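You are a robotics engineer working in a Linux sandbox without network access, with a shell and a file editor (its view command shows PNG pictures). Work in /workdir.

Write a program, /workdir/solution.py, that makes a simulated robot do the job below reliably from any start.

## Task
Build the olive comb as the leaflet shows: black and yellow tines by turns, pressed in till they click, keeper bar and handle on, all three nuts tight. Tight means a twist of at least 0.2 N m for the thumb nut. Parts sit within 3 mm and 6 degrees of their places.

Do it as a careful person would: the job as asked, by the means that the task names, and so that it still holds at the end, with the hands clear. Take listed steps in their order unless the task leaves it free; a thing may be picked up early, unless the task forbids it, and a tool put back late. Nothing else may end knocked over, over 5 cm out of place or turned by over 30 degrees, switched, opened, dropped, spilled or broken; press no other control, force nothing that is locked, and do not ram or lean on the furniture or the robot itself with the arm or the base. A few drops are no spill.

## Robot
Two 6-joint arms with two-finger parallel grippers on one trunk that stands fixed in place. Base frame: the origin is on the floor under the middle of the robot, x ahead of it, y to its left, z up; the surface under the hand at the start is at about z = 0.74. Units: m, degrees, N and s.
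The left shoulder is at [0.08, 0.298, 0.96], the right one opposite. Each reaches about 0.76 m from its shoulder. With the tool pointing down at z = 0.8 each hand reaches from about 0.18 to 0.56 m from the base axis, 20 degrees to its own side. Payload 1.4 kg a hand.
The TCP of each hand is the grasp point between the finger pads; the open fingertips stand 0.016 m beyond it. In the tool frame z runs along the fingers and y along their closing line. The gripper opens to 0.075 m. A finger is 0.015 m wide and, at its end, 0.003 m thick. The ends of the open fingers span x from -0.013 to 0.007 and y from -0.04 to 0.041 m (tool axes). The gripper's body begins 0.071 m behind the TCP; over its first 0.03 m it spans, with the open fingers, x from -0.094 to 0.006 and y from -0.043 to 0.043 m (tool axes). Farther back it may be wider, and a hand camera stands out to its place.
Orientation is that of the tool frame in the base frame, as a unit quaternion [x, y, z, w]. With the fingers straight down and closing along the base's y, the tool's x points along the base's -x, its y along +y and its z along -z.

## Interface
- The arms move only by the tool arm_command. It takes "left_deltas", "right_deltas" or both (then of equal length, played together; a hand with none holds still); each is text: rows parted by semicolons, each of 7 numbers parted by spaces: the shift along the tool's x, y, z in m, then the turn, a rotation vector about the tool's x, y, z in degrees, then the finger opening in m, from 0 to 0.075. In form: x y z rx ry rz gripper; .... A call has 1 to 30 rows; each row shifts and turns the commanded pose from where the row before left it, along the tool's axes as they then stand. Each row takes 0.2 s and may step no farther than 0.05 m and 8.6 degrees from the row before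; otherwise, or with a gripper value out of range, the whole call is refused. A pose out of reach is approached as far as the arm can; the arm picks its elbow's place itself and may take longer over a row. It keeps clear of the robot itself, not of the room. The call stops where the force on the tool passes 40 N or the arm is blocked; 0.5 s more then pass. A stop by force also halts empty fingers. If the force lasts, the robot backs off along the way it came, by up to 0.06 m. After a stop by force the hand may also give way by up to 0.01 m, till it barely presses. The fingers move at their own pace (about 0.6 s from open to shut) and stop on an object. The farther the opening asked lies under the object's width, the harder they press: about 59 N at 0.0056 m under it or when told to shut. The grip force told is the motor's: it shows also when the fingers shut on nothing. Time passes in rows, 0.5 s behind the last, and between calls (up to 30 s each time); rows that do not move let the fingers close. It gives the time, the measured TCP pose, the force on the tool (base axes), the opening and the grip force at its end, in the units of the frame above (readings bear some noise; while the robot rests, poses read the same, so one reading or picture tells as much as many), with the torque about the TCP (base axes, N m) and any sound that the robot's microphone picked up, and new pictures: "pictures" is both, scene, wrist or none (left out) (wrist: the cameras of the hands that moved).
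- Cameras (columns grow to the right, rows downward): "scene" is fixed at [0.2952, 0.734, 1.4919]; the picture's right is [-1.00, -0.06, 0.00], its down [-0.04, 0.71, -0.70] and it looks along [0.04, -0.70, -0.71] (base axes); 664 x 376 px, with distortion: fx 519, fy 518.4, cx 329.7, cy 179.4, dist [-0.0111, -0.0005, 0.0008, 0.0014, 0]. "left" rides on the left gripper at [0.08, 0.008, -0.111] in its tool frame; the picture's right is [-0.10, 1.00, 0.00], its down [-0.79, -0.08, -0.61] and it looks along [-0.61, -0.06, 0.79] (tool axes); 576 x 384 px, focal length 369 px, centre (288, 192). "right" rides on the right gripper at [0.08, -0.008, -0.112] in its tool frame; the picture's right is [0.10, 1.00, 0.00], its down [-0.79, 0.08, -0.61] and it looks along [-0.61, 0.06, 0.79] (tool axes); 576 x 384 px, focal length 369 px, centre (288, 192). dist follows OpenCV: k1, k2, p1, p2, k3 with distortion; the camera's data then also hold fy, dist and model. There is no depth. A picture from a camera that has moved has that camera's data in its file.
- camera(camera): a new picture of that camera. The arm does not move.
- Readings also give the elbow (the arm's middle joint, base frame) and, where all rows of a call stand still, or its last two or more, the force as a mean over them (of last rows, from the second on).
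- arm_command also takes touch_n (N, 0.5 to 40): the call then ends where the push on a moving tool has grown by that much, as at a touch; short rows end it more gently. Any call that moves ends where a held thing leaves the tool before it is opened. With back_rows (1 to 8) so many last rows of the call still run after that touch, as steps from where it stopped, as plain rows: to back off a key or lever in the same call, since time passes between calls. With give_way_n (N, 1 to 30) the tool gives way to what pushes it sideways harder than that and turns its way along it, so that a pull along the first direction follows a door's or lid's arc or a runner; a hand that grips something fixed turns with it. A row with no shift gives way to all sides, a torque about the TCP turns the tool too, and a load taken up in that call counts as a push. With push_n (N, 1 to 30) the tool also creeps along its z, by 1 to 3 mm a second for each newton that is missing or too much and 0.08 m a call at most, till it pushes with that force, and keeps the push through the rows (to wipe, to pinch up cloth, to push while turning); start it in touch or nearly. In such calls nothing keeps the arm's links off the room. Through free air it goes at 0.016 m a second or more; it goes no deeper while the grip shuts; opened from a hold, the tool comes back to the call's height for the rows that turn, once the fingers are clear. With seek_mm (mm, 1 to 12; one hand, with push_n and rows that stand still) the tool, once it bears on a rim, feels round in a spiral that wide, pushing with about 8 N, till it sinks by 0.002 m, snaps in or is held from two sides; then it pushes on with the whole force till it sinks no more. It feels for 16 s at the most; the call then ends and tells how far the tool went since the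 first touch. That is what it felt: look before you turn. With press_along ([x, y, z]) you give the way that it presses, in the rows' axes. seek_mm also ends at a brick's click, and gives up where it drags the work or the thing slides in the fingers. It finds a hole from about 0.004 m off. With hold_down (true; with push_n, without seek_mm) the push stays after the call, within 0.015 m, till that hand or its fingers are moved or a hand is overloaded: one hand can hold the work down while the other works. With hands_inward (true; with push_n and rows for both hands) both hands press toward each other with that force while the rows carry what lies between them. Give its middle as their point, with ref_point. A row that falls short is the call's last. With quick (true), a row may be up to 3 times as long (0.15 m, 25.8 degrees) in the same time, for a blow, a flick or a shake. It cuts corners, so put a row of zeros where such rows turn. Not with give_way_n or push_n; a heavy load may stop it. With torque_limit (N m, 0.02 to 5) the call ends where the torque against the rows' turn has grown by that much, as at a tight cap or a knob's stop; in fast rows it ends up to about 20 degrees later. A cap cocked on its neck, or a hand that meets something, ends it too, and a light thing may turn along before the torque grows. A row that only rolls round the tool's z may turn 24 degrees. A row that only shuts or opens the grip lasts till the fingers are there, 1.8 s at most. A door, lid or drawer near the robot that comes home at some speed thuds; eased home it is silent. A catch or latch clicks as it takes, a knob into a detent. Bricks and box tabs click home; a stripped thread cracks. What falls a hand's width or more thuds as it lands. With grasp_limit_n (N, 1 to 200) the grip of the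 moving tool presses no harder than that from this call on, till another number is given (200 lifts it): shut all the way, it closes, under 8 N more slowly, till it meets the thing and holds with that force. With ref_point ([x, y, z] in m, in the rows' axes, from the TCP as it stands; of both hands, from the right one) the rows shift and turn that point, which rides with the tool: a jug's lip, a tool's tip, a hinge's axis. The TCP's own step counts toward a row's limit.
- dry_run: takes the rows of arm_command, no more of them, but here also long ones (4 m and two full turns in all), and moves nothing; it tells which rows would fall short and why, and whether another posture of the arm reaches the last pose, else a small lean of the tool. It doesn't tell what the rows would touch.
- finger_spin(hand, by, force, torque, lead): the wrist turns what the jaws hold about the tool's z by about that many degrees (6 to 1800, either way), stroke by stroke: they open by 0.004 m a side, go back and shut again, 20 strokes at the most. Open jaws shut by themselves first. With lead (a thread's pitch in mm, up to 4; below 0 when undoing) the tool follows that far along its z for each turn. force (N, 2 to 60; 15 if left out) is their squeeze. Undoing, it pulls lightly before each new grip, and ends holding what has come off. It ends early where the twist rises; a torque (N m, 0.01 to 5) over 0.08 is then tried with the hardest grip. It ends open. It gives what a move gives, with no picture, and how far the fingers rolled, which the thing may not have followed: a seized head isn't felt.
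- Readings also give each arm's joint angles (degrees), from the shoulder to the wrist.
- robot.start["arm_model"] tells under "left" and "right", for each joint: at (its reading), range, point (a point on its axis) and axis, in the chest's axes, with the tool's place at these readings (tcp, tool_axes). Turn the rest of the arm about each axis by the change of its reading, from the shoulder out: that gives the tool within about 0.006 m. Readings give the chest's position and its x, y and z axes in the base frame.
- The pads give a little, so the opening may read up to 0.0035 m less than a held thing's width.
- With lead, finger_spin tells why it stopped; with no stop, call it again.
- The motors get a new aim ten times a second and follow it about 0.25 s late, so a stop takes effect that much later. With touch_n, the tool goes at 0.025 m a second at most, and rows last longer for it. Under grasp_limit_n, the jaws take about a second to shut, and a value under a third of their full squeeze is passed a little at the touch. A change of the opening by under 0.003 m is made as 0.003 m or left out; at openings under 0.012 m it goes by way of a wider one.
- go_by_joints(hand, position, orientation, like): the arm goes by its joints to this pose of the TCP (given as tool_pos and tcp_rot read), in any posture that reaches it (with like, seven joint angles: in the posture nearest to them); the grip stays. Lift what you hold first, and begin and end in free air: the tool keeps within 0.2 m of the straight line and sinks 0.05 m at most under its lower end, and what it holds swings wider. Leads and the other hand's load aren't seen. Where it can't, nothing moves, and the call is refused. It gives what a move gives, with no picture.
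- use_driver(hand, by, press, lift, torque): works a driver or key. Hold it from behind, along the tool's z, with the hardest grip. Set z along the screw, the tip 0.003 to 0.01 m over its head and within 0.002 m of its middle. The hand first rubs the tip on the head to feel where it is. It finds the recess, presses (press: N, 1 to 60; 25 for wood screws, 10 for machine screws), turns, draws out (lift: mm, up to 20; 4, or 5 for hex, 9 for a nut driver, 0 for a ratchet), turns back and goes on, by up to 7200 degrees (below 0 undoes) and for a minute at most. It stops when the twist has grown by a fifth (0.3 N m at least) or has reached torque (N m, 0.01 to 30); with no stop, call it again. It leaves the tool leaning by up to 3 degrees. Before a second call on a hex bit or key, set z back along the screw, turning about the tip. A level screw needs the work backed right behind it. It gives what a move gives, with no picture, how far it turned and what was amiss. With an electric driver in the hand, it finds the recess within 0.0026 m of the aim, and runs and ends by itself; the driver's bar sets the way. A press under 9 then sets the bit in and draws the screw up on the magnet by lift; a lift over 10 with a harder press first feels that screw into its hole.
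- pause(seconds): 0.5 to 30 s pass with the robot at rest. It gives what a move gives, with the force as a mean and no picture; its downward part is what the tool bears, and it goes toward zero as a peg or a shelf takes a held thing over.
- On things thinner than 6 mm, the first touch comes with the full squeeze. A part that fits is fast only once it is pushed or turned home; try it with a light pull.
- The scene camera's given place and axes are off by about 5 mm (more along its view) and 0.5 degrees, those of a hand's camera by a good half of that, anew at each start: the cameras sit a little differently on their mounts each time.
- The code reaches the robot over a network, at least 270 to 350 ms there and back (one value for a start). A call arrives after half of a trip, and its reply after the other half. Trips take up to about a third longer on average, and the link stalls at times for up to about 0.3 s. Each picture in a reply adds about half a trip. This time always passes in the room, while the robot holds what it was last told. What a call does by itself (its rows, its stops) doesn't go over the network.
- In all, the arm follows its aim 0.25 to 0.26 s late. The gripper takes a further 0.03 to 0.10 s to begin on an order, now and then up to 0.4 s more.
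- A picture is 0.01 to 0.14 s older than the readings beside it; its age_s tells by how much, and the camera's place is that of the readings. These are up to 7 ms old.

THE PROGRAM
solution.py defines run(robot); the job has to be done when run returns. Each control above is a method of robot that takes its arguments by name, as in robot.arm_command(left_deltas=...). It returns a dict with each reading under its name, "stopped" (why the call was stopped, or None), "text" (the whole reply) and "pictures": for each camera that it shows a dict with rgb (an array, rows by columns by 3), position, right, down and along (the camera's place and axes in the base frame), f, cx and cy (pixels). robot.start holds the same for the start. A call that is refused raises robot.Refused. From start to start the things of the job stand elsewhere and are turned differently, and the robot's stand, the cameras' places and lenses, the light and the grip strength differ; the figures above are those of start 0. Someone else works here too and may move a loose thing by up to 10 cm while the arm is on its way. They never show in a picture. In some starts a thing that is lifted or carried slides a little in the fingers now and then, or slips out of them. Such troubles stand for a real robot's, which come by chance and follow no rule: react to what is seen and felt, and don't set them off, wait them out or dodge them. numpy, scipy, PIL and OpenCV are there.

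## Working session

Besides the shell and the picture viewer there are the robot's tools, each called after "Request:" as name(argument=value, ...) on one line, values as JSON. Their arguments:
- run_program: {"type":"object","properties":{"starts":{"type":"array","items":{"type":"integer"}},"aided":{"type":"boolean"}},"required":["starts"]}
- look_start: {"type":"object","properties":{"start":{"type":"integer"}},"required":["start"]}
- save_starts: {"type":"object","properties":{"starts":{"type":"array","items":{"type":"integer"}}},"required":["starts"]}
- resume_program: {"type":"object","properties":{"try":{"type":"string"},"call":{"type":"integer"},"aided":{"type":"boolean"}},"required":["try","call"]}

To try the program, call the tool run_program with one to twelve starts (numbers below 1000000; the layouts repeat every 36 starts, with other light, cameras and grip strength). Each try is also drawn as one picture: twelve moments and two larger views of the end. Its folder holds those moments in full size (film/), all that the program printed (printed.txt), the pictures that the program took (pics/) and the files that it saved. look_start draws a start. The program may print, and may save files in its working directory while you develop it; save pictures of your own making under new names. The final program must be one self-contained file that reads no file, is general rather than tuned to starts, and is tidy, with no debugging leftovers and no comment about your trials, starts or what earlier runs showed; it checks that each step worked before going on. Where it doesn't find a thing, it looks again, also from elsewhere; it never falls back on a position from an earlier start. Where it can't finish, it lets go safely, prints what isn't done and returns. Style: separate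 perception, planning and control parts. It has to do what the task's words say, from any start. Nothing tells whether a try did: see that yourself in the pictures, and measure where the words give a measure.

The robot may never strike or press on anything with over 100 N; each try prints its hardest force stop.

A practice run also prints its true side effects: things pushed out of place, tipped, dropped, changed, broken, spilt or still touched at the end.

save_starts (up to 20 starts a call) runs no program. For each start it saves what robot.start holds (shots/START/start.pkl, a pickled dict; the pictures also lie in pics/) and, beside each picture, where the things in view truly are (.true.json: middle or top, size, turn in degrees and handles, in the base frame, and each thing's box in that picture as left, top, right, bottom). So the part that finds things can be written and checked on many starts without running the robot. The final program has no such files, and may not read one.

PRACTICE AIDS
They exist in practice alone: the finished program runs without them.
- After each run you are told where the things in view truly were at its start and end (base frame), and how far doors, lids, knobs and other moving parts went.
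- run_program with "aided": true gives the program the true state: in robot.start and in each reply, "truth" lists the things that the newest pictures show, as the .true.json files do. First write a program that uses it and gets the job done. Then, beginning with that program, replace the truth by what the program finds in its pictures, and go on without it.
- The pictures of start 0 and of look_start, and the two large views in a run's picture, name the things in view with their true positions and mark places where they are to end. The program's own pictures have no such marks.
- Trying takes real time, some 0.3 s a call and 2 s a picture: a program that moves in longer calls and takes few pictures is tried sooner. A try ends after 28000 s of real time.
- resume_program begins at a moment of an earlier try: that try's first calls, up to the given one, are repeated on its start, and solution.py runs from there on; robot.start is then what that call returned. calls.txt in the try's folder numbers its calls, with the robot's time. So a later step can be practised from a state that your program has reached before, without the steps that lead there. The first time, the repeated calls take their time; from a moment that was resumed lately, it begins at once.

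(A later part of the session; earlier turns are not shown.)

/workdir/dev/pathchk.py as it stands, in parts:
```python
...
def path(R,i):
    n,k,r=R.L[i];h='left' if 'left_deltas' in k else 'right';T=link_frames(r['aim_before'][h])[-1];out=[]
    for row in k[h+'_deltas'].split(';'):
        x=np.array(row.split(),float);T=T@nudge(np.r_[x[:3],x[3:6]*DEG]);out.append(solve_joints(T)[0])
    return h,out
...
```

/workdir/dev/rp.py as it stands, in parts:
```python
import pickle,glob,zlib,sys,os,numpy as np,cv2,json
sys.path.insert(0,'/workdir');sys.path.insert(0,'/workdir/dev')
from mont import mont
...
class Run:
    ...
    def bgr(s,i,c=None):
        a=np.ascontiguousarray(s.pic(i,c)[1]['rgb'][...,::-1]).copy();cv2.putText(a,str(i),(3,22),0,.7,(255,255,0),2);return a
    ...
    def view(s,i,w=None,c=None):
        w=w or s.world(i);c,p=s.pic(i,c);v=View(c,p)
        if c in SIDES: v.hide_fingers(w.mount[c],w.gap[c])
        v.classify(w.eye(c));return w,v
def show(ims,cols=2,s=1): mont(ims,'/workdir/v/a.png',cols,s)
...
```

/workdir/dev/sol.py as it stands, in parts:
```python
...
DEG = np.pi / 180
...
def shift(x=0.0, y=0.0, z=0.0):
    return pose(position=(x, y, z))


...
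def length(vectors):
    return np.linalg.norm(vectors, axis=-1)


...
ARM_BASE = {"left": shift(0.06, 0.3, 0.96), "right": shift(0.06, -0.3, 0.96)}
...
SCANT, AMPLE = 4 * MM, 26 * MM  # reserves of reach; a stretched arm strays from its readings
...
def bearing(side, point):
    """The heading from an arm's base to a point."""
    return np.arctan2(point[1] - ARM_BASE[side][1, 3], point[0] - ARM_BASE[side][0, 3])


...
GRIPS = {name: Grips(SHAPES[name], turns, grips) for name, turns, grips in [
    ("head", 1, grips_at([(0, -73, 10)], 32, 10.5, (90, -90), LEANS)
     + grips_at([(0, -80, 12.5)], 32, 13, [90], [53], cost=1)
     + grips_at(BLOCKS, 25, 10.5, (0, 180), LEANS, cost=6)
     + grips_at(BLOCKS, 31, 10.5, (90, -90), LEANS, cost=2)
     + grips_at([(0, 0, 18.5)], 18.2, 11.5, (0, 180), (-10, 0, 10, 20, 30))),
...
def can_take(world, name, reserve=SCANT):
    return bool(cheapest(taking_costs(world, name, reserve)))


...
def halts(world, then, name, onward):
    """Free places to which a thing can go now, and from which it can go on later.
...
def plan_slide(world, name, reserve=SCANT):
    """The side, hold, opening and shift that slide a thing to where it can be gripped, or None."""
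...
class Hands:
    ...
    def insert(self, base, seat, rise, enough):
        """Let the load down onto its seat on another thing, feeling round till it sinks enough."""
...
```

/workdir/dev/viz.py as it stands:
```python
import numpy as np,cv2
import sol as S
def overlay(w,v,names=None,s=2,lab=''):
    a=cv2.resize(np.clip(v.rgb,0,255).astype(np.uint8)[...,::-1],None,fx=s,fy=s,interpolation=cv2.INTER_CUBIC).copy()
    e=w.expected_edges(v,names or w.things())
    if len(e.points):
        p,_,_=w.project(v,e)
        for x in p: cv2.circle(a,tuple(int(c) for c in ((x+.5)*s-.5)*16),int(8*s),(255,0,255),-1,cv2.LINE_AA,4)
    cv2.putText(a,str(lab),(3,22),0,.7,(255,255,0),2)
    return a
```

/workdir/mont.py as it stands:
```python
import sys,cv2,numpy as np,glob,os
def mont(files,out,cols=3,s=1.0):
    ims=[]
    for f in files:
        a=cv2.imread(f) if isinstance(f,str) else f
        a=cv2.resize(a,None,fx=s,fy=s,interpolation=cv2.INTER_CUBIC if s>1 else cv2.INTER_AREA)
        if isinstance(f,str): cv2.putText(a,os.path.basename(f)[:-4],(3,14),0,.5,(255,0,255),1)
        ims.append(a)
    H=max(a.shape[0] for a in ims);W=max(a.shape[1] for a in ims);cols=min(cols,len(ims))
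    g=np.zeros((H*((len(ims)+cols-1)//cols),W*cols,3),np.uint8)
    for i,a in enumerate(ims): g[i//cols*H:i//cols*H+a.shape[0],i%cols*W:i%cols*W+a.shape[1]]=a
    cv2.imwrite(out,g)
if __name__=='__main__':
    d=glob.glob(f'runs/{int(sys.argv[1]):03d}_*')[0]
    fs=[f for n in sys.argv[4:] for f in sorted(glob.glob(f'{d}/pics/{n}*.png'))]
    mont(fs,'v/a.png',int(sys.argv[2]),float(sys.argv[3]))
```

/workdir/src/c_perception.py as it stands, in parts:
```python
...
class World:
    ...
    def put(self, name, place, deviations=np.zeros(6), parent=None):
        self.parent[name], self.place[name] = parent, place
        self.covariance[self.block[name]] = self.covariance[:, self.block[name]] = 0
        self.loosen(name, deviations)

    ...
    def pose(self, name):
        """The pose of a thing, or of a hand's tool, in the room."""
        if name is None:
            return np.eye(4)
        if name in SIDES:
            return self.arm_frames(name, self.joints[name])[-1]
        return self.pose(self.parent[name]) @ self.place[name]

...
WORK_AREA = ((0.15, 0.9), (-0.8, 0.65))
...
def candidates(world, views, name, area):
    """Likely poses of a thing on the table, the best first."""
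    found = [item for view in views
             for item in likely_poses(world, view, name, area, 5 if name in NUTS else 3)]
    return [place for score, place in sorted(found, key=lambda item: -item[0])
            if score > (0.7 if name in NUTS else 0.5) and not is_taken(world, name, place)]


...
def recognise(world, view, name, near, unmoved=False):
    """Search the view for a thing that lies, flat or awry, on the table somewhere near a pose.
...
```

Request:
run_program(starts=[1116,1119,1123,1128,1133,1140,1145,1150], aided=true)

```text
start 1116: the program ran to its end; ended at 353 s after 142 calls; force stops 0; side effects: none; picture: runs/053_start1116/film.png
truly, at the start (base frame, m): comb head middle [0.46, 0.048, 0.767], turned -94.0 degrees; keeper bar middle [0.285, -0.254, 0.746], turned -79.0 degrees; comb handle middle [0.419, -0.246, 0.753], turned -25.0 degrees; long tine middle [0.336, 0.356, 0.794], turned -93.0 degrees; long tine middle [0.334, 0.32, 0.794], turned -93.0 degrees; long tine middle [0.332, 0.284, 0.794], turned -93.0 degrees; long tine middle [0.33, 0.248, 0.794], turned -93.0 degrees; long tine middle [0.329, 0.212, 0.794], turned -93.0 degrees; long tine middle [0.327, 0.176, 0.794], turned -93.0 degrees; short tine middle [0.287, 0.341, 0.783], turned -93.0 degrees; short tine middle [0.285, 0.305, 0.783], turned -93.0 degrees; short tine middle [0.283, 0.269, 0.783], turned -93.0 degrees; short tine middle [0.282, 0.233, 0.783], turned -93.0 degrees; short tine middle [0.28, 0.197, 0.783], turned -93.0 degrees; thumb nut middle [0.624, -0.1, 0.748], turned 83.0 degrees; thumb nut middle [0.466, -0.409, 0.748], turned -91.0 degrees
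truly, at the end (base frame, m): comb head middle [0.46, 0.048, 0.767], turned -94.0 degrees; keeper bar middle [0.285, -0.254, 0.746], turned -79.0 degrees; comb handle middle [0.561, -0.344, 0.753], turned 91.0 degrees; long tine middle [0.336, 0.356, 0.794], turned -93.0 degrees; long tine middle [0.334, 0.32, 0.794], turned -93.0 degrees; long tine middle [0.332, 0.284, 0.794], turned -93.0 degrees; long tine middle [0.33, 0.248, 0.794], turned -93.0 degrees; long tine middle [0.329, 0.212, 0.794], turned -93.0 degrees; long tine middle [0.327, 0.176, 0.794], turned -93.0 degrees; short tine middle [0.287, 0.341, 0.783], turned -93.0 degrees; short tine middle [0.285, 0.305, 0.783], turned -93.0 degrees; short tine middle [0.283, 0.269, 0.783], turned -93.0 degrees; short tine middle [0.282, 0.233, 0.783], turned -93.0 degrees; short tine middle [0.28, 0.197, 0.783], turned -93.0 degrees; thumb nut middle [0.466, -0.409, 0.748], turned -91.0 degrees; thumb nut middle [0.399, -0.468, 0.748], turned 85.0 degrees
114 upset est 87 true [90] righted est 0 true [0]
142 upset est 76 true [90] righted est 76 true [90]

start 1119: the program ran to its end; ended at 294 s after 111 calls; force stops 0; side effects: none; picture: runs/053_start1119/film.png
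truly, at the start (base frame, m): comb head middle [0.61, 0.001, 0.767], turned -88.0 degrees; keeper bar middle [0.339, -0.242, 0.746], turned 105.0 degrees; comb handle middle [0.443, -0.07, 0.753], turned -9.0 degrees; long tine middle [0.508, 0.284, 0.794], turned -107.0 degrees; long tine middle [0.498, 0.25, 0.794], turned -107.0 degrees; long tine middle [0.488, 0.215, 0.794], turned -107.0 degrees; long tine middle [0.478, 0.181, 0.794], turned -107.0 degrees; long tine middle [0.467, 0.146, 0.794], turned -107.0 degrees; long tine middle [0.457, 0.112, 0.794], turned -107.0 degrees; short tine middle [0.457, 0.281, 0.783], turned -107.0 degrees; short tine middle [0.447, 0.246, 0.783], turned -107.0 degrees; short tine middle [0.437, 0.212, 0.783], turned -107.0 degrees; short tine middle [0.426, 0.177, 0.783], turned -107.0 degrees; short tine middle [0.416, 0.142, 0.783], turned -107.0 degrees; thumb nut middle [0.643, -0.249, 0.748], turned -2.0 degrees; thumb nut middle [0.562, -0.317, 0.748], turned 100.0 degrees
truly, at the end (base frame, m): comb head middle [0.61, 0.001, 0.767], turned -88.0 degrees; keeper bar middle [0.339, -0.242, 0.746], turned 105.0 degrees; comb handle middle [0.44, -0.084, 0.753], turned -166.0 degrees; long tine middle [0.508, 0.284, 0.794], turned -107.0 degrees; long tine middle [0.498, 0.25, 0.794], turned -107.0 degrees; long tine middle [0.488, 0.215, 0.794], turned -107.0 degrees; long tine middle [0.478, 0.181, 0.794], turned -107.0 degrees; long tine middle [0.467, 0.146, 0.794], turned -107.0 degrees; long tine middle [0.457, 0.112, 0.794], turned -107.0 degrees; short tine middle [0.457, 0.281, 0.783], turned -107.0 degrees; short tine middle [0.447, 0.246, 0.783], turned -107.0 degrees; short tine middle [0.437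, 0.212, 0.783], turned -107.0 degrees; short tine middle [0.426, 0.177, 0.783], turned -107.0 degrees; short tine middle [0.416, 0.142, 0.783], turned -107.0 degrees; thumb nut middle [0.643, -0.249, 0.748], turned -2.0 degrees; thumb nut middle [0.562, -0.317, 0.748], turned 100.0 degrees
72 upset est 88 true [90] righted est 0 true [0]
111 upset est 90 true [90] righted est 0 true [180]

start 1123: the program ran to its end; ended at 358 s after 131 calls; force stops 0; side effects: none; picture: runs/053_start1123/film.png
truly, at the start (base frame, m): comb head middle [0.599, 0.145, 0.767], turned -101.0 degrees; keeper bar middle [0.341, -0.208, 0.746], turned 88.0 degrees; comb handle middle [0.483, -0.06, 0.753], turned 179.0 degrees; long tine middle [0.467, 0.301, 0.794], turned -89.0 degrees; long tine middle [0.468, 0.265, 0.794], turned -89.0 degrees; long tine middle [0.468, 0.229, 0.794], turned -89.0 degrees; long tine middle [0.469, 0.193, 0.794], turned -89.0 degrees; long tine middle [0.47, 0.157, 0.794], turned -89.0 degrees; long tine middle [0.471, 0.121, 0.794], turned -89.0 degrees; short tine middle [0.419, 0.282, 0.783], turned -89.0 degrees; short tine middle [0.42, 0.246, 0.783], turned -89.0 degrees; short tine middle [0.421, 0.21, 0.783], turned -89.0 degrees; short tine middle [0.422, 0.174, 0.783], turned -89.0 degrees; short tine middle [0.422, 0.138, 0.783], turned -89.0 degrees; thumb nut middle [0.477, -0.218, 0.748], turned 50.0 degrees; thumb nut middle [0.551, -0.291, 0.748], turned 102.0 degrees
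truly, at the end (base frame, m): comb head middle [0.599, 0.145, 0.767], turned -101.0 degrees; keeper bar middle [0.341, -0.208, 0.746], turned 88.0 degrees; comb handle middle [0.662, -0.36, 0.753], turned 112.0 degrees; long tine middle [0.467, 0.301, 0.794], turned -89.0 degrees; long tine middle [0.468, 0.265, 0.794], turned -89.0 degrees; long tine middle [0.468, 0.229, 0.794], turned -89.0 degrees; long tine middle [0.469, 0.193, 0.794], turned -89.0 degrees; long tine middle [0.47, 0.157, 0.794], turned -89.0 degrees; long tine middle [0.471, 0.121, 0.794], turned -89.0 degrees; short tine middle [0.421, 0.21, 0.783], turned -89.0 degrees; short tine middle [0.422, 0.174, 0.783], turned -89.0 degrees; short tine middle [0.422, 0.138, 0.783], turned -89.0 degrees; thumb nut middle [0.477, -0.218, 0.748], turned 50.0 degrees; thumb nut middle [0.479, -0.303, 0.748], turned 115.0 degrees; tine board middle [0.445, 0.211, 0.748], turned -89.0 degrees
82 upset est 90 true [90] righted est 0 true [0]
  trouble the handle is not where it was
131 upset est 72 true [90] righted est 72 true [90]

start 1128: the program ran to its end; ended at 168 s after 65 calls; force stops 0; side effects: none; picture: runs/053_start1128/film.png
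truly, at the start (base frame, m): comb head middle [0.659, -0.1, 0.767], turned 78.0 degrees; keeper bar middle [0.414, -0.281, 0.746], turned -83.0 degrees; comb handle middle [0.488, -0.362, 0.753], turned 3.0 degrees; long tine middle [0.417, 0.265, 0.794], turned -61.0 degrees; long tine middle [0.435, 0.233, 0.794], turned -61.0 degrees; long tine middle [0.452, 0.202, 0.794], turned -61.0 degrees; long tine middle [0.47, 0.17, 0.794], turned -61.0 degrees; long tine middle [0.487, 0.139, 0.794], turned -61.0 degrees; long tine middle [0.505, 0.108, 0.794], turned -61.0 degrees; short tine middle [0.384, 0.225, 0.783], turned -61.0 degrees; short tine middle [0.402, 0.194, 0.783], turned -61.0 degrees; short tine middle [0.419, 0.163, 0.783], turned -61.0 degrees; short tine middle [0.437, 0.131, 0.783], turned -61.0 degrees; short tine middle [0.454, 0.1, 0.783], turned -61.0 degrees; thumb nut middle [0.656, -0.309, 0.748], turned -57.0 degrees; thumb nut middle [0.538, -0.388, 0.748], turned 157.0 degrees
truly, at the end (base frame, m): comb head middle [0.659, -0.1, 0.767], turned 78.0 degrees; keeper bar middle [0.414, -0.281, 0.746], turned -83.0 degrees; comb handle middle [0.677, -0.459, 0.753], turned 67.0 degrees; long tine middle [0.417, 0.265, 0.794], turned -61.0 degrees; long tine middle [0.435, 0.233, 0.794], turned -61.0 degrees; long tine middle [0.452, 0.202, 0.794], turned -61.0 degrees; long tine middle [0.47, 0.17, 0.794], turned -61.0 degrees; long tine middle [0.487, 0.139, 0.794], turned -61.0 degrees; long tine middle [0.505, 0.108, 0.794], turned -61.0 degrees; short tine middle [0.384, 0.225, 0.783], turned -61.0 degrees; short tine middle [0.402, 0.194, 0.783], turned -61.0 degrees; thumb nut middle [0.656, -0.309, 0.748], turned -57.0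 degrees; thumb nut middle [0.538, -0.388, 0.748], turned 157.0 degrees; thumb nut middle [0.634, -0.365, 0.748], turned 134.0 degrees
66 upset est 90 true [90] righted est 90 true [90]
et
    GRIPS['handle'] = normal; h.move('handle', next(halts(w, w, 'handle', 0.0))); raise Lost('handle')
                                               ~~~~^^^^^^^^^^^^^^^^^^^^^^^^^^^^
StopIteration

start 1133: the program ran to its end; ended at 311 s after 118 calls; force stops 0; side effects: none; picture: runs/053_start1133/film.png
truly, at the start (base frame, m): comb head middle [0.536, 0.082, 0.767], turned -93.0 degrees; keeper bar middle [0.273, -0.256, 0.746], turned -90.0 degrees; comb handle middle [0.397, -0.169, 0.753], turned -21.0 degrees; long tine middle [0.367, 0.3, 0.794], turned -70.0 degrees; long tine middle [0.379, 0.266, 0.794], turned -70.0 degrees; long tine middle [0.392, 0.232, 0.794], turned -70.0 degrees; long tine middle [0.404, 0.199, 0.794], turned -70.0 degrees; long tine middle [0.416, 0.165, 0.794], turned -70.0 degrees; long tine middle [0.429, 0.131, 0.794], turned -70.0 degrees; short tine middle [0.328, 0.267, 0.783], turned -70.0 degrees; short tine middle [0.34, 0.233, 0.783], turned -70.0 degrees; short tine middle [0.353, 0.199, 0.783], turned -70.0 degrees; short tine middle [0.365, 0.165, 0.783], turned -70.0 degrees; short tine middle [0.378, 0.131, 0.783], turned -70.0 degrees; thumb nut middle [0.53, -0.214, 0.748], turned -75.0 degrees; thumb nut middle [0.435, -0.346, 0.748], turned -69.0 degrees
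truly, at the end (base frame, m): comb head middle [0.536, 0.082, 0.767], turned -93.0 degrees; keeper bar middle [0.273, -0.256, 0.746], turned -90.0 degrees; comb handle middle [0.587, -0.432, 0.753], turned -166.0 degrees; long tine middle [0.367, 0.3, 0.794], turned -70.0 degrees; long tine middle [0.379, 0.266, 0.794], turned -70.0 degrees; long tine middle [0.392, 0.232, 0.794], turned -70.0 degrees; long tine middle [0.404, 0.199, 0.794], turned -70.0 degrees; long tine middle [0.416, 0.165, 0.794], turned -70.0 degrees; long tine middle [0.429, 0.131, 0.794], turned -70.0 degrees; short tine middle [0.328, 0.267, 0.783], turned -70.0 degrees; short tine middle [0.34, 0.233, 0.783], turned -70.0 degrees; short tine middle [0.353, 0.199, 0.783], turned -70.0 degrees; short tine middle [0.365, 0.165, 0.783], turned -70.0 degrees; short tine middle [0.378, 0.131, 0.783], turned -70.0 degrees; thumb nut middle [0.53, -0.214, 0.748], turned -75.0 degrees; thumb nut middle [0.435, -0.346, 0.748], turned -69.0 degrees
85 upset est 86 true [90] righted est 0 true [0]
118 upset est 90 true [90] righted est 0 true [180]

start 1140: the program ran to its end; ended at 245 s after 97 calls; force stops 0; side effects: none; picture: runs/053_start1140/film.png
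truly, at the start (base frame, m): comb head middle [0.595, -0.034, 0.767], turned 161.0 degrees; keeper bar middle [0.446, -0.312, 0.746], turned -68.0 degrees; comb handle middle [0.613, -0.247, 0.753], turned 169.0 degrees; long tine middle [0.465, 0.303, 0.794], turned -72.0 degrees; long tine middle [0.476, 0.269, 0.794], turned -72.0 degrees; long tine middle [0.487, 0.235, 0.794], turned -72.0 degrees; long tine middle [0.498, 0.2, 0.794], turned -72.0 degrees; long tine middle [0.508, 0.166, 0.794], turned -72.0 degrees; long tine middle [0.519, 0.132, 0.794], turned -72.0 degrees; short tine middle [0.425, 0.272, 0.783], turned -72.0 degrees; short tine middle [0.435, 0.237, 0.783], turned -72.0 degrees; short tine middle [0.446, 0.203, 0.783], turned -72.0 degrees; short tine middle [0.457, 0.169, 0.783], turned -72.0 degrees; short tine middle [0.468, 0.134, 0.783], turned -72.0 degrees; thumb nut middle [0.734, -0.355, 0.748], turned 102.0 degrees; thumb nut middle [0.616, -0.381, 0.748], turned -143.0 degrees
truly, at the end (base frame, m): comb head middle [0.595, -0.034, 0.767], turned 161.0 degrees; keeper bar middle [0.446, -0.312, 0.746], turned -68.0 degrees; comb handle middle [0.745, -0.538, 0.753], turned 50.0 degrees; long tine middle [0.465, 0.303, 0.794], turned -72.0 degrees; long tine middle [0.476, 0.269, 0.794], turned -72.0 degrees; long tine middle [0.487, 0.235, 0.794], turned -72.0 degrees; long tine middle [0.498, 0.2, 0.794], turned -72.0 degrees; long tine middle [0.508, 0.166, 0.794], turned -72.0 degrees; long tine middle [0.519, 0.132, 0.794], turned -72.0 degrees; short tine middle [0.425, 0.272, 0.783], turned -72.0 degrees; short tine middle [0.435, 0.237, 0.783], turned -72.0 degrees; short tine middle [0.446, 0.203, 0.783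], turned -72.0 degrees; short tine middle [0.457, 0.169, 0.783], turned -72.0 degrees; short tine middle [0.468, 0.134, 0.783], turned -72.0 degrees; thumb nut middle [0.699, -0.351, 0.748], turned 99.0 degrees; thumb nut middle [0.616, -0.381, 0.748], turned -143.0 degrees
98 upset est 90 true [90] righted est 90 true [90]
et
    GRIPS['handle'] = normal; h.move('handle', next(halts(w, w, 'handle', 0.0))); raise Lost('handle')
                                               ~~~~^^^^^^^^^^^^^^^^^^^^^^^^^^^^
StopIteration

start 1145: the program ran to its end; ended at 751 s after 260 calls; force stops 0; side effects: none; picture: runs/053_start1145/film.png
truly, at the start (base frame, m): comb head middle [0.564, 0.105, 0.767], turned -83.0 degrees; keeper bar middle [0.34, -0.167, 0.746], turned -77.0 degrees; comb handle middle [0.467, -0.281, 0.753], turned 36.0 degrees; long tine middle [0.396, 0.439, 0.794], turned -96.0 degrees; long tine middle [0.392, 0.403, 0.794], turned -96.0 degrees; long tine middle [0.389, 0.368, 0.794], turned -96.0 degrees; long tine middle [0.385, 0.332, 0.794], turned -96.0 degrees; long tine middle [0.382, 0.296, 0.794], turned -96.0 degrees; long tine middle [0.378, 0.26, 0.794], turned -96.0 degrees; short tine middle [0.346, 0.426, 0.783], turned -96.0 degrees; short tine middle [0.343, 0.39, 0.783], turned -96.0 degrees; short tine middle [0.339, 0.354, 0.783], turned -96.0 degrees; short tine middle [0.336, 0.318, 0.783], turned -96.0 degrees; short tine middle [0.332, 0.283, 0.783], turned -96.0 degrees; thumb nut middle [0.459, -0.118, 0.748], turned -144.0 degrees; thumb nut middle [0.713, -0.195, 0.748], turned 120.0 degrees
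truly, at the end (base frame, m): comb head middle [0.556, 0.371, 0.767], turned -80.0 degrees; keeper bar middle [0.34, -0.167, 0.746], turned -77.0 degrees; comb handle middle [0.642, -0.374, 0.753], turned 72.0 degrees; long tine middle [0.396, 0.439, 0.794], turned -96.0 degrees; long tine middle [0.392, 0.403, 0.794], turned -96.0 degrees; long tine middle [0.389, 0.368, 0.794], turned -96.0 degrees; long tine middle [0.385, 0.332, 0.794], turned -96.0 degrees; long tine middle [0.382, 0.296, 0.794], turned -96.0 degrees; long tine middle [0.378, 0.26, 0.794], turned -96.0 degrees; short tine middle [0.346, 0.426, 0.783], turned -96.0 degrees; short tine middle [0.343, 0.39, 0.783], turned -96.0 degrees; short tine middle [0.339, 0.354, 0.783], turned -96.0 degrees; short tine middle [0.336, 0.318, 0.783], turned -96.0 degrees; short tine middle [0.332, 0.283, 0.783], turned -96.0 degrees; thumb nut middle [0.459, -0.118, 0.748], turned -144.0 degrees; thumb nut middle [0.713, -0.195, 0.748], turned 120.0 degrees
  trouble the handle is not where it was
  trouble the handle is not where it was
  trouble the handle is not where it was
  trouble the handle is not where it was
FAILED the handle is not where it was

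start 1150: the program ran to its end; ended at 549 s after 209 calls; force stops 0; side effects: none; picture: runs/053_start1150/film.png
truly, at the start (base frame, m): comb head middle [0.592, 0.082, 0.767], turned 92.0 degrees; keeper bar middle [0.345, -0.212, 0.746], turned 102.0 degrees; comb handle middle [0.461, -0.092, 0.753], turned -12.0 degrees; long tine middle [0.474, 0.373, 0.794], turned -89.0 degrees; long tine middle [0.475, 0.337, 0.794], turned -89.0 degrees; long tine middle [0.476, 0.301, 0.794], turned -89.0 degrees; long tine middle [0.477, 0.265, 0.794], turned -89.0 degrees; long tine middle [0.478, 0.229, 0.794], turned -89.0 degrees; long tine middle [0.478, 0.193, 0.794], turned -89.0 degrees; short tine middle [0.427, 0.354, 0.783], turned -89.0 degrees; short tine middle [0.428, 0.318, 0.783], turned -89.0 degrees; short tine middle [0.428, 0.282, 0.783], turned -89.0 degrees; short tine middle [0.429, 0.246, 0.783], turned -89.0 degrees; short tine middle [0.43, 0.21, 0.783], turned -89.0 degrees; thumb nut middle [0.613, -0.125, 0.748], turned 58.0 degrees; thumb nut middle [0.77, -0.214, 0.748], turned 87.0 degrees
truly, at the end (base frame, m): comb head middle [0.592, 0.082, 0.767], turned 92.0 degrees; keeper bar middle [0.345, -0.212, 0.746], turned 102.0 degrees; comb handle middle [0.653, -0.362, 0.753], turned 13.0 degrees; long tine middle [0.474, 0.373, 0.794], turned -89.0 degrees; long tine middle [0.475, 0.337, 0.794], turned -89.0 degrees; long tine middle [0.476, 0.301, 0.794], turned -89.0 degrees; long tine middle [0.477, 0.265, 0.794], turned -89.0 degrees; long tine middle [0.478, 0.229, 0.794], turned -89.0 degrees; long tine middle [0.478, 0.193, 0.794], turned -89.0 degrees; short tine middle [0.427, 0.354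, 0.783], turned -89.0 degrees; short tine middle [0.428, 0.318, 0.783], turned -89.0 degrees; short tine middle [0.428, 0.282, 0.783], turned -89.0 degrees; short tine middle [0.429, 0.246, 0.783], turned -89.0 degrees; short tine middle [0.43, 0.21, 0.783], turned -89.0 degrees; thumb nut middle [0.613, -0.125, 0.748], turned 58.0 degrees; thumb nut middle [0.735, -0.22, 0.748], turned 85.0 degrees
  trouble the handle is not where it was
  trouble the handle is not where it was
171 upset est 90 true [90] righted est 0 true [0]
et
    GRIPS['handle'] = normal; h.move('handle', next(halts(w, w, 'handle', 0.0))); raise Lost('handle')
                                               ~~~~^^^^^^^^^^^^^^^^^^^^^^^^^^^^
StopIteration
```

```bash
cd /workdir && export OMP_NUM_THREADS=1 && cat > dev/t_side3.py <<'EOF'
import sys; sys.path.insert(0,'/workdir/dev')
from rp import *
import time
g=GRIPS['handle']
for run in (1116,1123,1128,1140):
    R=Run('053_start%d'%run);i=R.P[-1];w,v=R.view(i);ok=recognise(w,v,'handle',w.pose('handle'));P=w.pose('handle')
    if P[2,2]>0.05:
        w.put('handle',candidates(w,[v],'handle',WORK_AREA)[0]);recognise(w,v,'handle',w.pose('handle'))
    P=w.pose('handle');tang=(P@shift(0,.062,.013))[:3,3]
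    print(run,ok,P[2,2].round(2),tang,'r',length(tang[:2]-ARM_BASE['right'][:2,3]).round(3),'axis',round((np.arctan2(P[1,1],P[0,1])-bearing('right',tang))/DEG),can_take(w,'handle'),can_take(w,'handle',AMPLE),plan_slide(w,'handle') is not None,next(halts(w,w,'handle',0.0),None) is not None)
EOF
python dev/t_side3.py; grep -c . runs/053_start1145/out.txt; grep "TROUBLE" runs/053_start1145/out.txt runs/053_start1150/out.txt runs/053_start1123/out.txt; grep -A12 "> set_down" runs/053_start1119/out.txt | cut -c1-200 | tail -32
```

```text
1116 True -0.0 [ 0.56 -0.29  0.75] r 0.496 axis 89 True True True True
1123 True 0.0 [ 0.63 -0.3   0.75] r 0.569 axis 113 False False True False
1128 True 0.0 [ 0.67 -0.51  0.75] r 0.643 axis -92 False False False False
1140 True -0.0 [ 0.72 -0.59  0.75] r 0.716 axis -105 False False False False
277
runs/053_start1145/out.txt:[91 248] TROUBLE the handle is not where it was ['upset', 'move', 'find_again', 'find']
runs/053_start1145/out.txt:[147 411] TROUBLE the handle is not where it was ['upset', 'bring_within_reach', 'slide', 'reach_for', 'make_sure']
runs/053_start1145/out.txt:[191 546] TROUBLE the handle is not where it was ['upset', 'bring_within_reach', 'slide', 'reach_for', 'make_sure']
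runs/053_start1145/out.txt:[258 741] TROUBLE the handle is not where it was ['upset', 'bring_within_reach', 'slide', 'reach_for', 'make_sure', 'glance']
runs/053_start1150/out.txt:[85 213] TROUBLE the handle is not where it was ['right', 'bring_within_reach', 'slide', 'reach_for', 'glance']
runs/053_start1150/out.txt:[148 376] TROUBLE the handle is not where it was ['right', 'lay_flat', 'move', 'take', 'reach_for', 'make_sure', 'glance']
runs/053_start1123/out.txt:[110 299] TROUBLE the handle is not where it was ['upset']
[71 183] RESULT upset est 88 true [90] righted est 0 true [0]
[71 183] > move handle (0.441 -0.089 -19)
[71 183] > review left [ 0.44 -0.09  0.76]
[72 192]     travel r [ 200. -500. 1000.] lean 0 miss [ 0.8 -0.7 -0.7] bias [-0.1 -0.1 -0.4  0.4  0.2 -0.1] [1.3 0.9 1.3 1.1 0.5 0.6] F [0.4, 0.6, -0.1] gap 20.8
[73 197]     travel l [364.  -5. 922.] lean 24 miss [-1.5  1.9  2.1] bias [ 0.2  0.3 -0.3 -0.1  0.3  0. ] [1.1 1.  1.  0.8 0.7 0.7] F [-1.1, 1.9, -0.3] gap 75.0
--
[84 215] > set_down (0.441 -0.089 -19)
[86 224]     travel l [441. -19. 771.] lean 73 miss [-0.8  1.2 -8.6] bias [ 0.1 -0.4  0.  -0.8  0.1 -0.1] [1.1 1.1 0.9 1.1 1.  0.8] F [-0.6, 1.8, 0.6] gap 19.3
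[87 226]     glide l [441. -19. 765.] lean 73 miss [-1.6  2.1 -3.9] bias [ 0.1 -0.4  0.  -0.8  0.1 -0.1] [1.1 1.1 0.9 1.1 1.  0.8] F [-1.0, 0.2, 1.3] gap 19.3
[87 226] > let_go None (0.441 -0.089 -19)
[89 230]     glide l [423.  -4. 766.] lean 73 miss [ 2.9 -1.6  7.2] bias [ 0.1 -0.4  0.  -0.8  0.1 -0.1] [1.1 1.1 0.9 1.1 1.  0.8] F [0.8, 0.0, -1.5] gap 29.4
[89 230] > find_again handle left
[90 236]     travel l [350.  11. 943.] lean 24 miss [ 2.5 -2.3  4.2] bias [-0.   0.2 -0.1  0.1  0.1  0.3] [1.1 1.1 0.9 1.1 1.  0.8] F [-0.1, 0.5, -1.6] gap 29.4
[91 236]   recognise left handle True 45/48 70/88 70/89 46/46 70/89 70/90 82/82 82/82 [-13.7   2.1  25.9] [  0.6 162.   -4.1] arm [-0.  -0.3  0.2]
[91 236] SNAP edge-1
[91 236]   stretch [0. 0. 0. 0. 0. 0.] [0. 0. 0. 0. 0. 0.]
[91 236] > move handle (0.424 -0.087 20)
[91 236] > review right [ 0.42 -0.09  0.75]
[92 245]     travel l [ 200.  500. 1000.] lean 0 miss [ 0.7 -0.8 -1.6] bias [ 0.2  0.  -0.3  0.2  0.1 -0.1] [1.1 1.1 0.9 1.1 1.  0.8] F [4.6, 4.7, 2.8] gap 29.4
--
[102 267] > set_down (0.424 -0.087 20)
[103 272]     travel r [401. -32. 769.] lean 63 miss [-1.2  0.7 -2.9] bias [-0.2  0.1 -0.1 -0.7  0.1  0.5] [1.3 1.  1.4 1.4 0.4 0.6] F [-0.4, -1.2, 0.5] gap 11.8
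[104 274]     glide r [401. -32. 763.] lean 63 miss [1.2 0.9 2.4] bias [-0.2  0.1 -0.1 -0.7  0.1  0.5] [1.3 1.  1.4 1.4 0.4 0.6] F [-0.5, -1.0, 1.3] gap 11.8
[104 274] > let_go None (0.424 -0.087 20)
[106 276]   TEXT  right hand out of reach, approached as far as the arm can: row 2 (row 2: the arm would meet the robot's body; short by 0.003 m and 0.0 degrees)
[106 276]     glide r [384. -47. 764.] lean 63 miss [16.5 13.5  1.7] bias [0. 0. 0. 0. 0. 0.] [1.3 1.  1.4 1.4 0.4 0.6] F [0.2, 1.3, -6.9] gap 20.8
[106 276] > find_again handle right
[109 285]     travel r [ 385. -115.  972.] lean 0 miss [ 1.1 -1.2 -1.3] bias [ 0.2 -0.  -0.2  0.3  0.1 -0.2] [1.3 1.  1.4 1.4 0.4 0.6] F [-0.6, 0.3, -0.2] gap 20.8
[110 285]   recognise right handle True 62/85 86/90 86/90 51/95 69/88 88/90 88/91 49/93 66/81 66/81 50/84 [14.   1.  -1.1] [  1.5 -28.   -5.9] arm [-0.2 -0.1  0.1]
[110 285] RESULT upset est 90 true [90] righted est 0 true [180]
[111 294]     travel r [ 200. -500. 1000.] lean 0 miss [ 1.6  0.5 -0.1] bias [-0.1 -0.1 -0.2  0.3  0.1 -0.2] [1.3 1.  1.4 1.4 0.4 0.6] F [5.1, -5.1, 2.5] gap 20.8
[111 294] real time 355.89 cpu 56.91 pictures 41
```

```bash
cd /workdir && export OMP_NUM_THREADS=1 && grep -E "recognise|track|TROUBLE|^\S+ \S+ >" runs/053_start1145/out.txt | awk -F'[[ ]' '$2>55 && $2<195' | cut -c1-170 | head -60; grep -E "recognise|track|TROUBLE" runs/053_start1150/out.txt | awk -F'[[ ]' '($2>78 && $2<90)||($2>142 && $2<152)' | cut -c1-170
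```

```text
[57 148]   recognise right handle False 40/106 41/108 49/96 41/107 47/102 59/103 49/89 42/104 53/95 51/91 54/95 [-0. -0. -0.] [-0.  0.  0.] arm [0. 0. 0.]
[59 154]   recognise right handle False 45/103 47/108 45/104 48/108 50/95 48/104 50/94 50/104 60/100 51/98 59/100 [-0. -0. -0.] [-0.  0.  0.] arm [0. 0. 0.]
[63 166]   recognise right handle False 39/108 41/107 46/94 41/108 40/109 60/106 49/88 58/104 50/96 47/91 50/96 [-0. -0. -0.] [-0.  0.  0.] arm [0. 0. 0.]
[67 177]   recognise right handle False 42/107 44/106 40/107 45/96 47/102 43/104 42/105 48/91 55/95 55/96 52/92 [-0. -0. -0.] [-0.  0.  0.] arm [0. 0. 0.]
[79 213]   recognise right handle False 8/19 0/0 0/0 0/0 7/19 0/0 0/0 0/0 0/0 0/0 0/0 [-0. -0. -0.] [-0.  0.  0.] arm [0. 0. 0.]
[83 223]   recognise right handle False 27/60 27/64 25/71 14/42 27/63 27/64 27/56 42/83 [-0. -0. -0.] [-0.  0.  0.] arm [0. 0. 0.]
[85 228]   recognise right handle False 22/62 28/69 34/60 23/58 21/64 27/55 21/39 9/31 34/69 37/64 16/59 [-0. -0. -0.] [-0.  0.  0.] arm [0. 0. 0.]
[89 243]   recognise right handle False 40/103 41/103 45/93 41/103 56/102 55/102 48/88 40/103 52/94 47/88 52/94 [-0. -0. -0.] [-0.  0.  0.] arm [0. 0. 0.]
[91 248]   recognise right handle False 39/103 38/103 39/103 47/92 46/102 42/105 40/102 50/89 54/94 53/94 49/88 [-0. -0. -0.] [-0.  0.  0.] arm [0. 0. 0.]
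[91 248] TROUBLE the handle is not where it was ['upset', 'move', 'find_again', 'find']
[91 248] > find_again handle
[93 256]   recognise right handle True 52/84 47/93 45/86 43/86 49/83 55/94 45/83 47/81 49/84 43/81 40/80 [ 8.  17.4 24.8] [-0.9  0.   0.3] arm [ 1.2  0.4 -0. ]
[93 256] > move nut 1 (0.496 -0.251 0)
[93 256] > review right [ 0.5  -0.25  0.74]
[95 264]   track right bar None 0/0 0/0 [ 0. -0.  0.] [ 0. -0.  0.] arm [0. 0. 0.]
[95 264]   track right handle None 20/59 28/59 [ 0. -0.  0.] [-0. -0.  0.] arm [0. 0. 0.]
[95 264]   track right nut 1 True 24/25 [-1.1  0.7 -0. ] [-0.  0.  0.] arm [ 0.  -0.3  0.2]
[95 264]   track right nut 2 True 21/21 [-1.3  0.   0. ] [-0.  0. -0.] arm [-0.1 -0.1  0.3]
[95 264]   track right nut 3 True 29/29 [-0.   0.3  0. ] [0. 0. 0.] arm [ 0.4 -0.1 -0.1]
[95 264] > take nut 1 (1 3 0)
[97 269]   track right nut 1 True 48/48 [ 0.  0. -0.] [-0. -0.  0.] arm [ 0.3 -0.1  0.3]
[99 271]   track right nut 1 True 59/59 [0.1 0.1 0. ] [-0. -0.  0.] arm [ 0.1 -0.2  0. ]
[102 277] > set_down (0.496 -0.251 0)
[104 283] > let_go None (0.496 -0.251 0)
[105 284] > find_again nut 1 right
[107 288]   recognise right nut 1 True 29/29 29/29 29/29 29/29 [ 0.1 -0.8  0. ] [-0.  0. -0.] arm [-0.  0. -0.]
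[107 288] > slide handle right (-0.025 0.005 -86) 0 (-0.126 0.062 0)
[109 296]   track right handle None 29/53 36/52 [ 0. -0. -0.] [ 0. -0.  0.] arm [0. 0. 0.]
[109 296] > find_again handle right
[111 303]   recognise right handle False 38/81 41/90 41/84 42/91 47/80 53/86 40/81 48/85 46/79 44/78 46/80 [ 0. -0. -0.] [ 0. -0.  0.] arm [0. 0. 0.]
[111 303]   track right handle None 38/78 38/80 [ 0. -0. -0.] [ 0. -0.  0.] arm [0. 0. 0.]
[111 303] > find handle (v) right
[113 310]   recognise right handle False 42/107 37/107 48/96 41/107 56/103 43/105 47/89 58/103 54/95 50/90 54/95 [ 0. -0. -0.] [ 0. -0.  0.] arm [0. 0. 0.]
[115 316]   recognise right handle False 48/100 44/104 46/105 49/103 50/94 50/104 52/105 49/94 57/97 57/97 53/94 [ 0. -0. -0.] [ 0. -0.  0.] arm [0. 0. 0.]
[119 328]   recognise right handle False 40/109 38/111 48/94 40/109 57/105 58/106 49/92 57/106 54/98 46/90 55/97 [ 0. -0. -0.] [ 0. -0.  0.] arm [0. 0. 0.]
[123 339]   recognise right handle False 44/105 51/104 42/95 51/105 48/103 51/104 44/92 52/106 49/96 44/90 47/95 [ 0. -0. -0.] [ 0. -0.  0.] arm [0. 0. 0.]
[125 344]   recognise right handle False 38/104 40/105 40/105 44/93 42/104 41/104 47/100 47/86 50/93 50/93 47/89 [ 0. -0. -0.] [ 0. -0.  0.] arm [0. 0. 0.]
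[137 379]   recognise right handle False 7/19 0/0 19/31 16/42 8/19 0/0 23/39 11/34 0/0 28/44 10/35 [ 0. -0. -0.] [ 0. -0.  0.] arm [0. 0. 0.]
[141 391]   recognise right handle False 25/60 22/65 17/58 23/47 23/53 15/48 34/60 14/48 [ 0. -0. -0.] [ 0. -0.  0.] arm [0. 0. 0.]
[143 398]   recognise right handle False 41/104 41/103 48/93 47/93 42/103 42/104 48/91 50/90 53/95 53/90 51/88 [ 0. -0. -0.] [ 0. -0.  0.] arm [0. 0. 0.]
[147 411]   recognise right handle True 44/103 42/103 48/92 49/92 45/101 68/101 49/86 45/87 55/92 54/88 54/88 [ 10.5 -59.   16.2] [177.    0.2 -28. ] arm [ 0.1 -0.1  0. ]
[147 411] TROUBLE the handle is not where it was ['upset', 'bring_within_reach', 'slide', 'reach_for', 'make_sure']
[147 411] > find_again handle
[149 418]   recognise right handle False 46/78 44/89 43/79 45/87 50/76 43/83 44/79 46/82 48/83 45/78 48/83 [ 0. -0.  0.] [ 0. -0. -0.] arm [0. 0. 0.]
[149 418]   track right handle True 47/77 44/77 [ 0.   0.4 -0.5] [-0.  0. -0.] arm [-0.  -0.3  0.1]
[149 418] > slide handle right (-0.021 0.006 90) 0 (-0.089 0.012 0)
[151 428]   track right handle None 25/40 23/37 [-0.  0.  0.] [-0. -0. -0.] arm [0. 0. 0.]
[151 428] > find_again handle right
[153 434]   recognise right handle False 45/77 33/86 42/82 34/87 49/74 46/83 42/82 48/87 46/79 44/77 44/79 [-0.  0.  0.] [-0. -0. -0.] arm [0. 0. 0.]
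[153 434]   track right handle None 44/76 44/76 [-0.  0.  0.] [-0. -0. -0.] arm [0. 0. 0.]
[153 434] > find handle (v) right
[155 440]   recognise right handle False 41/108 41/107 48/96 41/108 50/104 48/104 48/90 44/101 53/95 51/91 53/95 [-0.  0.  0.] [-0. -0. -0.] arm [0. 0. 0.]
[157 446]   recognise right handle False 48/101 45/103 45/103 47/100 53/100 49/102 47/104 48/98 56/97 55/96 50/94 [-0.  0.  0.] [-0. -0. -0.] arm [0. 0. 0.]
[161 459]   recognise right handle False 44/109 43/110 49/94 44/109 42/109 60/105 46/87 50/112 57/98 48/90 55/98 [-0.  0.  0.] [-0. -0. -0.] arm [0. 0. 0.]
[165 470]   recognise right handle False 40/105 40/105 45/91 46/91 49/101 46/102 47/89 50/90 53/94 47/88 47/88 [-0.  0.  0.] [-0. -0. -0.] arm [0. 0. 0.]
[167 476]   recognise right handle False 40/104 40/103 41/104 47/92 42/105 50/102 43/100 46/86 54/94 54/94 50/88 [-0.  0.  0.] [-0. -0. -0.] arm [0. 0. 0.]
[171 489]   recognise right handle False 37/109 37/109 [-0.  0.  0.] [-0. -0. -0.] arm [0. 0. 0.]
[181 518]   recognise right handle False 11/22 0/0 0/0 5/14 11/24 0/0 0/0 4/12 0/0 0/0 2/8 [-0.  0.  0.] [-0. -0. -0.] arm [0. 0. 0.]
[185 528]   recognise right handle False 21/66 21/46 18/45 27/60 14/39 38/55 20/47 26/45 [-0.  0.  0.] [-0. -0. -0.] arm [0. 0. 0.]
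[189 541]   recognise right handle False 39/102 39/101 47/92 39/101 57/103 52/100 48/89 51/101 54/93 48/88 54/93 [-0.  0.  0.] [-0. -0. -0.] arm [0. 0. 0.]
[81 201]   recognise right nut 2 True 28/28 28/28 28/28 28/28 [ 2.7 -1.3  0. ] [-0. -0.  0.] arm [-0.1  0.  -0. ]
[83 209]   track right handle True 6/93 95/101 [-0.  -3.  -7.9] [0. 0. 0.] arm [-0.4 -0.3 -0.6]
[85 213]   track right handle False 34/150 46/148 [ 0. -0.  0.] [-0.  0. -0.] arm [0. 0. 0.]
[85 213]   recognise right handle False 47/152 79/98 81/87 42/66 0/58 [ 0. -0.  0.] [-0.  0. -0.] arm [0. 0. 0.]
[85 213] TROUBLE the handle is not where it was ['right', 'bring_within_reach', 'slide', 'reach_for', 'glance']
[87 221]   recognise right handle True 76/79 67/83 66/84 78/80 66/82 66/82 77/79 75/78 [0.  3.2 7.2] [-0.  0. -0.] arm [0.2 0.2 0.1]
[89 230]   track right handle True 88/88 [ 0.   0.  -0.4] [ 0.4 -0.   0. ] arm [-0.2  0.1 -0.1]
[144 362]   recognise right handle True 74/77 68/86 68/86 44/75 76/76 67/86 66/86 46/77 74/77 74/77 43/70 [  0.   14.2 -25.9] [13.3 -0.   0. ] arm [-0.4  0.6  0. ]
[146 369]   track right bar None 0/0 0/0 [0. 0. 0.] [ 0. -0. -0.] arm [0. 0. 0.]
[146 369]   track right handle True 57/58 [ 0.   0.7 -1.4] [0.2 0.  0. ] arm [ 0.1  0.5 -0.1]
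[146 369]   track right nut 1 None 0/0 0/0 [0. 0. 0.] [ 0. -0. -0.] arm [0. 0. 0.]
[146 369]   track right nut 2 None 0/0 0/0 [0. 0. 0.] [0. 0. 0.] arm [0. 0. 0.]
[146 369]   track right nut 3 True 23/23 [-0.4 -0.2  0. ] [ 0.  0. -0.] arm [0.1 0.2 0.1]
[148 376]   track right handle False 12/80 20/84 [-0.  0.  0.] [-0.  0.  0.] arm [0. 0. 0.]
[148 376]   recognise right handle False 34/94 [-0.  0.  0.] [-0.  0.  0.] arm [0. 0. 0.]
[148 376] TROUBLE the handle is not where it was ['right', 'lay_flat', 'move', 'take', 'reach_for', 'make_sure', 'glance']
[150 383]   recognise right handle True 80/82 67/91 67/91 47/79 82/82 70/91 70/92 48/80 80/82 80/82 45/72 [-0.  -0.8 -0.7] [ 0.1 -0.  -0. ] arm [ 0.  -0.1 -0.1]
```

```bash
cd /workdir && export OMP_NUM_THREADS=1 && sed -n 1,25p dev/viz.py && python - <<'EOF'
import sys; sys.path.insert(0,'/workdir/dev')
from rp import *
R=Run('053_start1145');Q=Run('053_start1150')
print([i for i in R.P if i<60])
print([(t['centre'],t['yaw'],t['tilt']) for t in R.L[57][2]['truth'] if 'handle' in t['name']])
show([R.bgr(57),R.bgr(59),R.bgr(93),Q.bgr(83),Q.bgr(85),Q.bgr(148)],3,1.0)
EOF
grep -E "(recognise|track).*handle" runs/053_start1145/out.txt | head -12 | cut -c1-150
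```

```text
import numpy as np,cv2
import sol as S
def overlay(w,v,names=None,s=2,lab=''):
    a=cv2.resize(np.clip(v.rgb,0,255).astype(np.uint8)[...,::-1],None,fx=s,fy=s,interpolation=cv2.INTER_CUBIC).copy()
    e=w.expected_edges(v,names or w.things())
    if len(e.points):
        p,_,_=w.project(v,e)
        for x in p: cv2.circle(a,tuple(int(c) for c in ((x+.5)*s-.5)*16),int(8*s),(255,0,255),-1,cv2.LINE_AA,4)
    cv2.putText(a,str(lab),(3,22),0,.7,(255,255,0),2)
    return a
[0, 2, 5, 7, 9, 11, 13, 15, 17, 19, 21, 23, 26, 28, 30, 32, 34, 36, 39, 41, 43, 45, 47, 55, 57, 59]
[([0.642, -0.374, 0.753], 72.0, 90)]
[21 48]   recognise right handle True 98/110 100/111 100/111 64/77 [ 467.5 -284.9  740. ] [-0.   0.  36.3] arm [-0.6  0.1  1.2]
[41 106]   track right handle None 0/0 0/0 [0. 0. 0.] [ 0. -0.  0.] arm [0. 0. 0.]
[43 112]   track right handle True 142/154 [ 0.9 -1.2 -0. ] [0. 0. 0.] arm [-1.1 -0.2  0.5]
[45 114]   track right handle True 158/177 [-0.7  0.6 -0. ] [-0.  0. -0.] arm [-0.3  1.1  0.2]
[47 117]   track right handle True 140/178 137/176 [ 0.   0.1 -0. ] [-0.  0.  0.] arm [-0.3  0.2  0.3]
[55 141]   recognise right handle False 51/85 39/89 45/88 45/85 50/84 50/89 45/81 46/81 48/84 47/82 48/82 [-0. -0. -0.] [-0.  0.  0.] arm [0. 0. 0.]
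[55 141]   track right handle None 50/84 52/84 [-0. -0. -0.] [-0.  0.  0.] arm [0. 0. 0.]
[57 148]   recognise right handle False 40/106 41/108 49/96 41/107 47/102 59/103 49/89 42/104 53/95 51/91 54/95 [-0. -0. -0.] [-0.  0.  0.] arm [0. 0.
[59 154]   recognise right handle False 45/103 47/108 45/104 48/108 50/95 48/104 50/94 50/104 60/100 51/98 59/100 [-0. -0. -0.] [-0.  0.  0.] arm [0. 
[63 166]   recognise right handle False 39/108 41/107 46/94 41/108 40/109 60/106 49/88 58/104 50/96 47/91 50/96 [-0. -0. -0.] [-0.  0.  0.] arm [0. 0.
[67 177]   recognise right handle False 42/107 44/106 40/107 45/96 47/102 43/104 42/105 48/91 55/95 55/96 52/92 [-0. -0. -0.] [-0.  0.  0.] arm [0. 0.
[79 213]   recognise right handle False 8/19 0/0 0/0 0/0 7/19 0/0 0/0 0/0 0/0 0/0 0/0 [-0. -0. -0.] [-0.  0.  0.] arm [0. 0. 0.]
```

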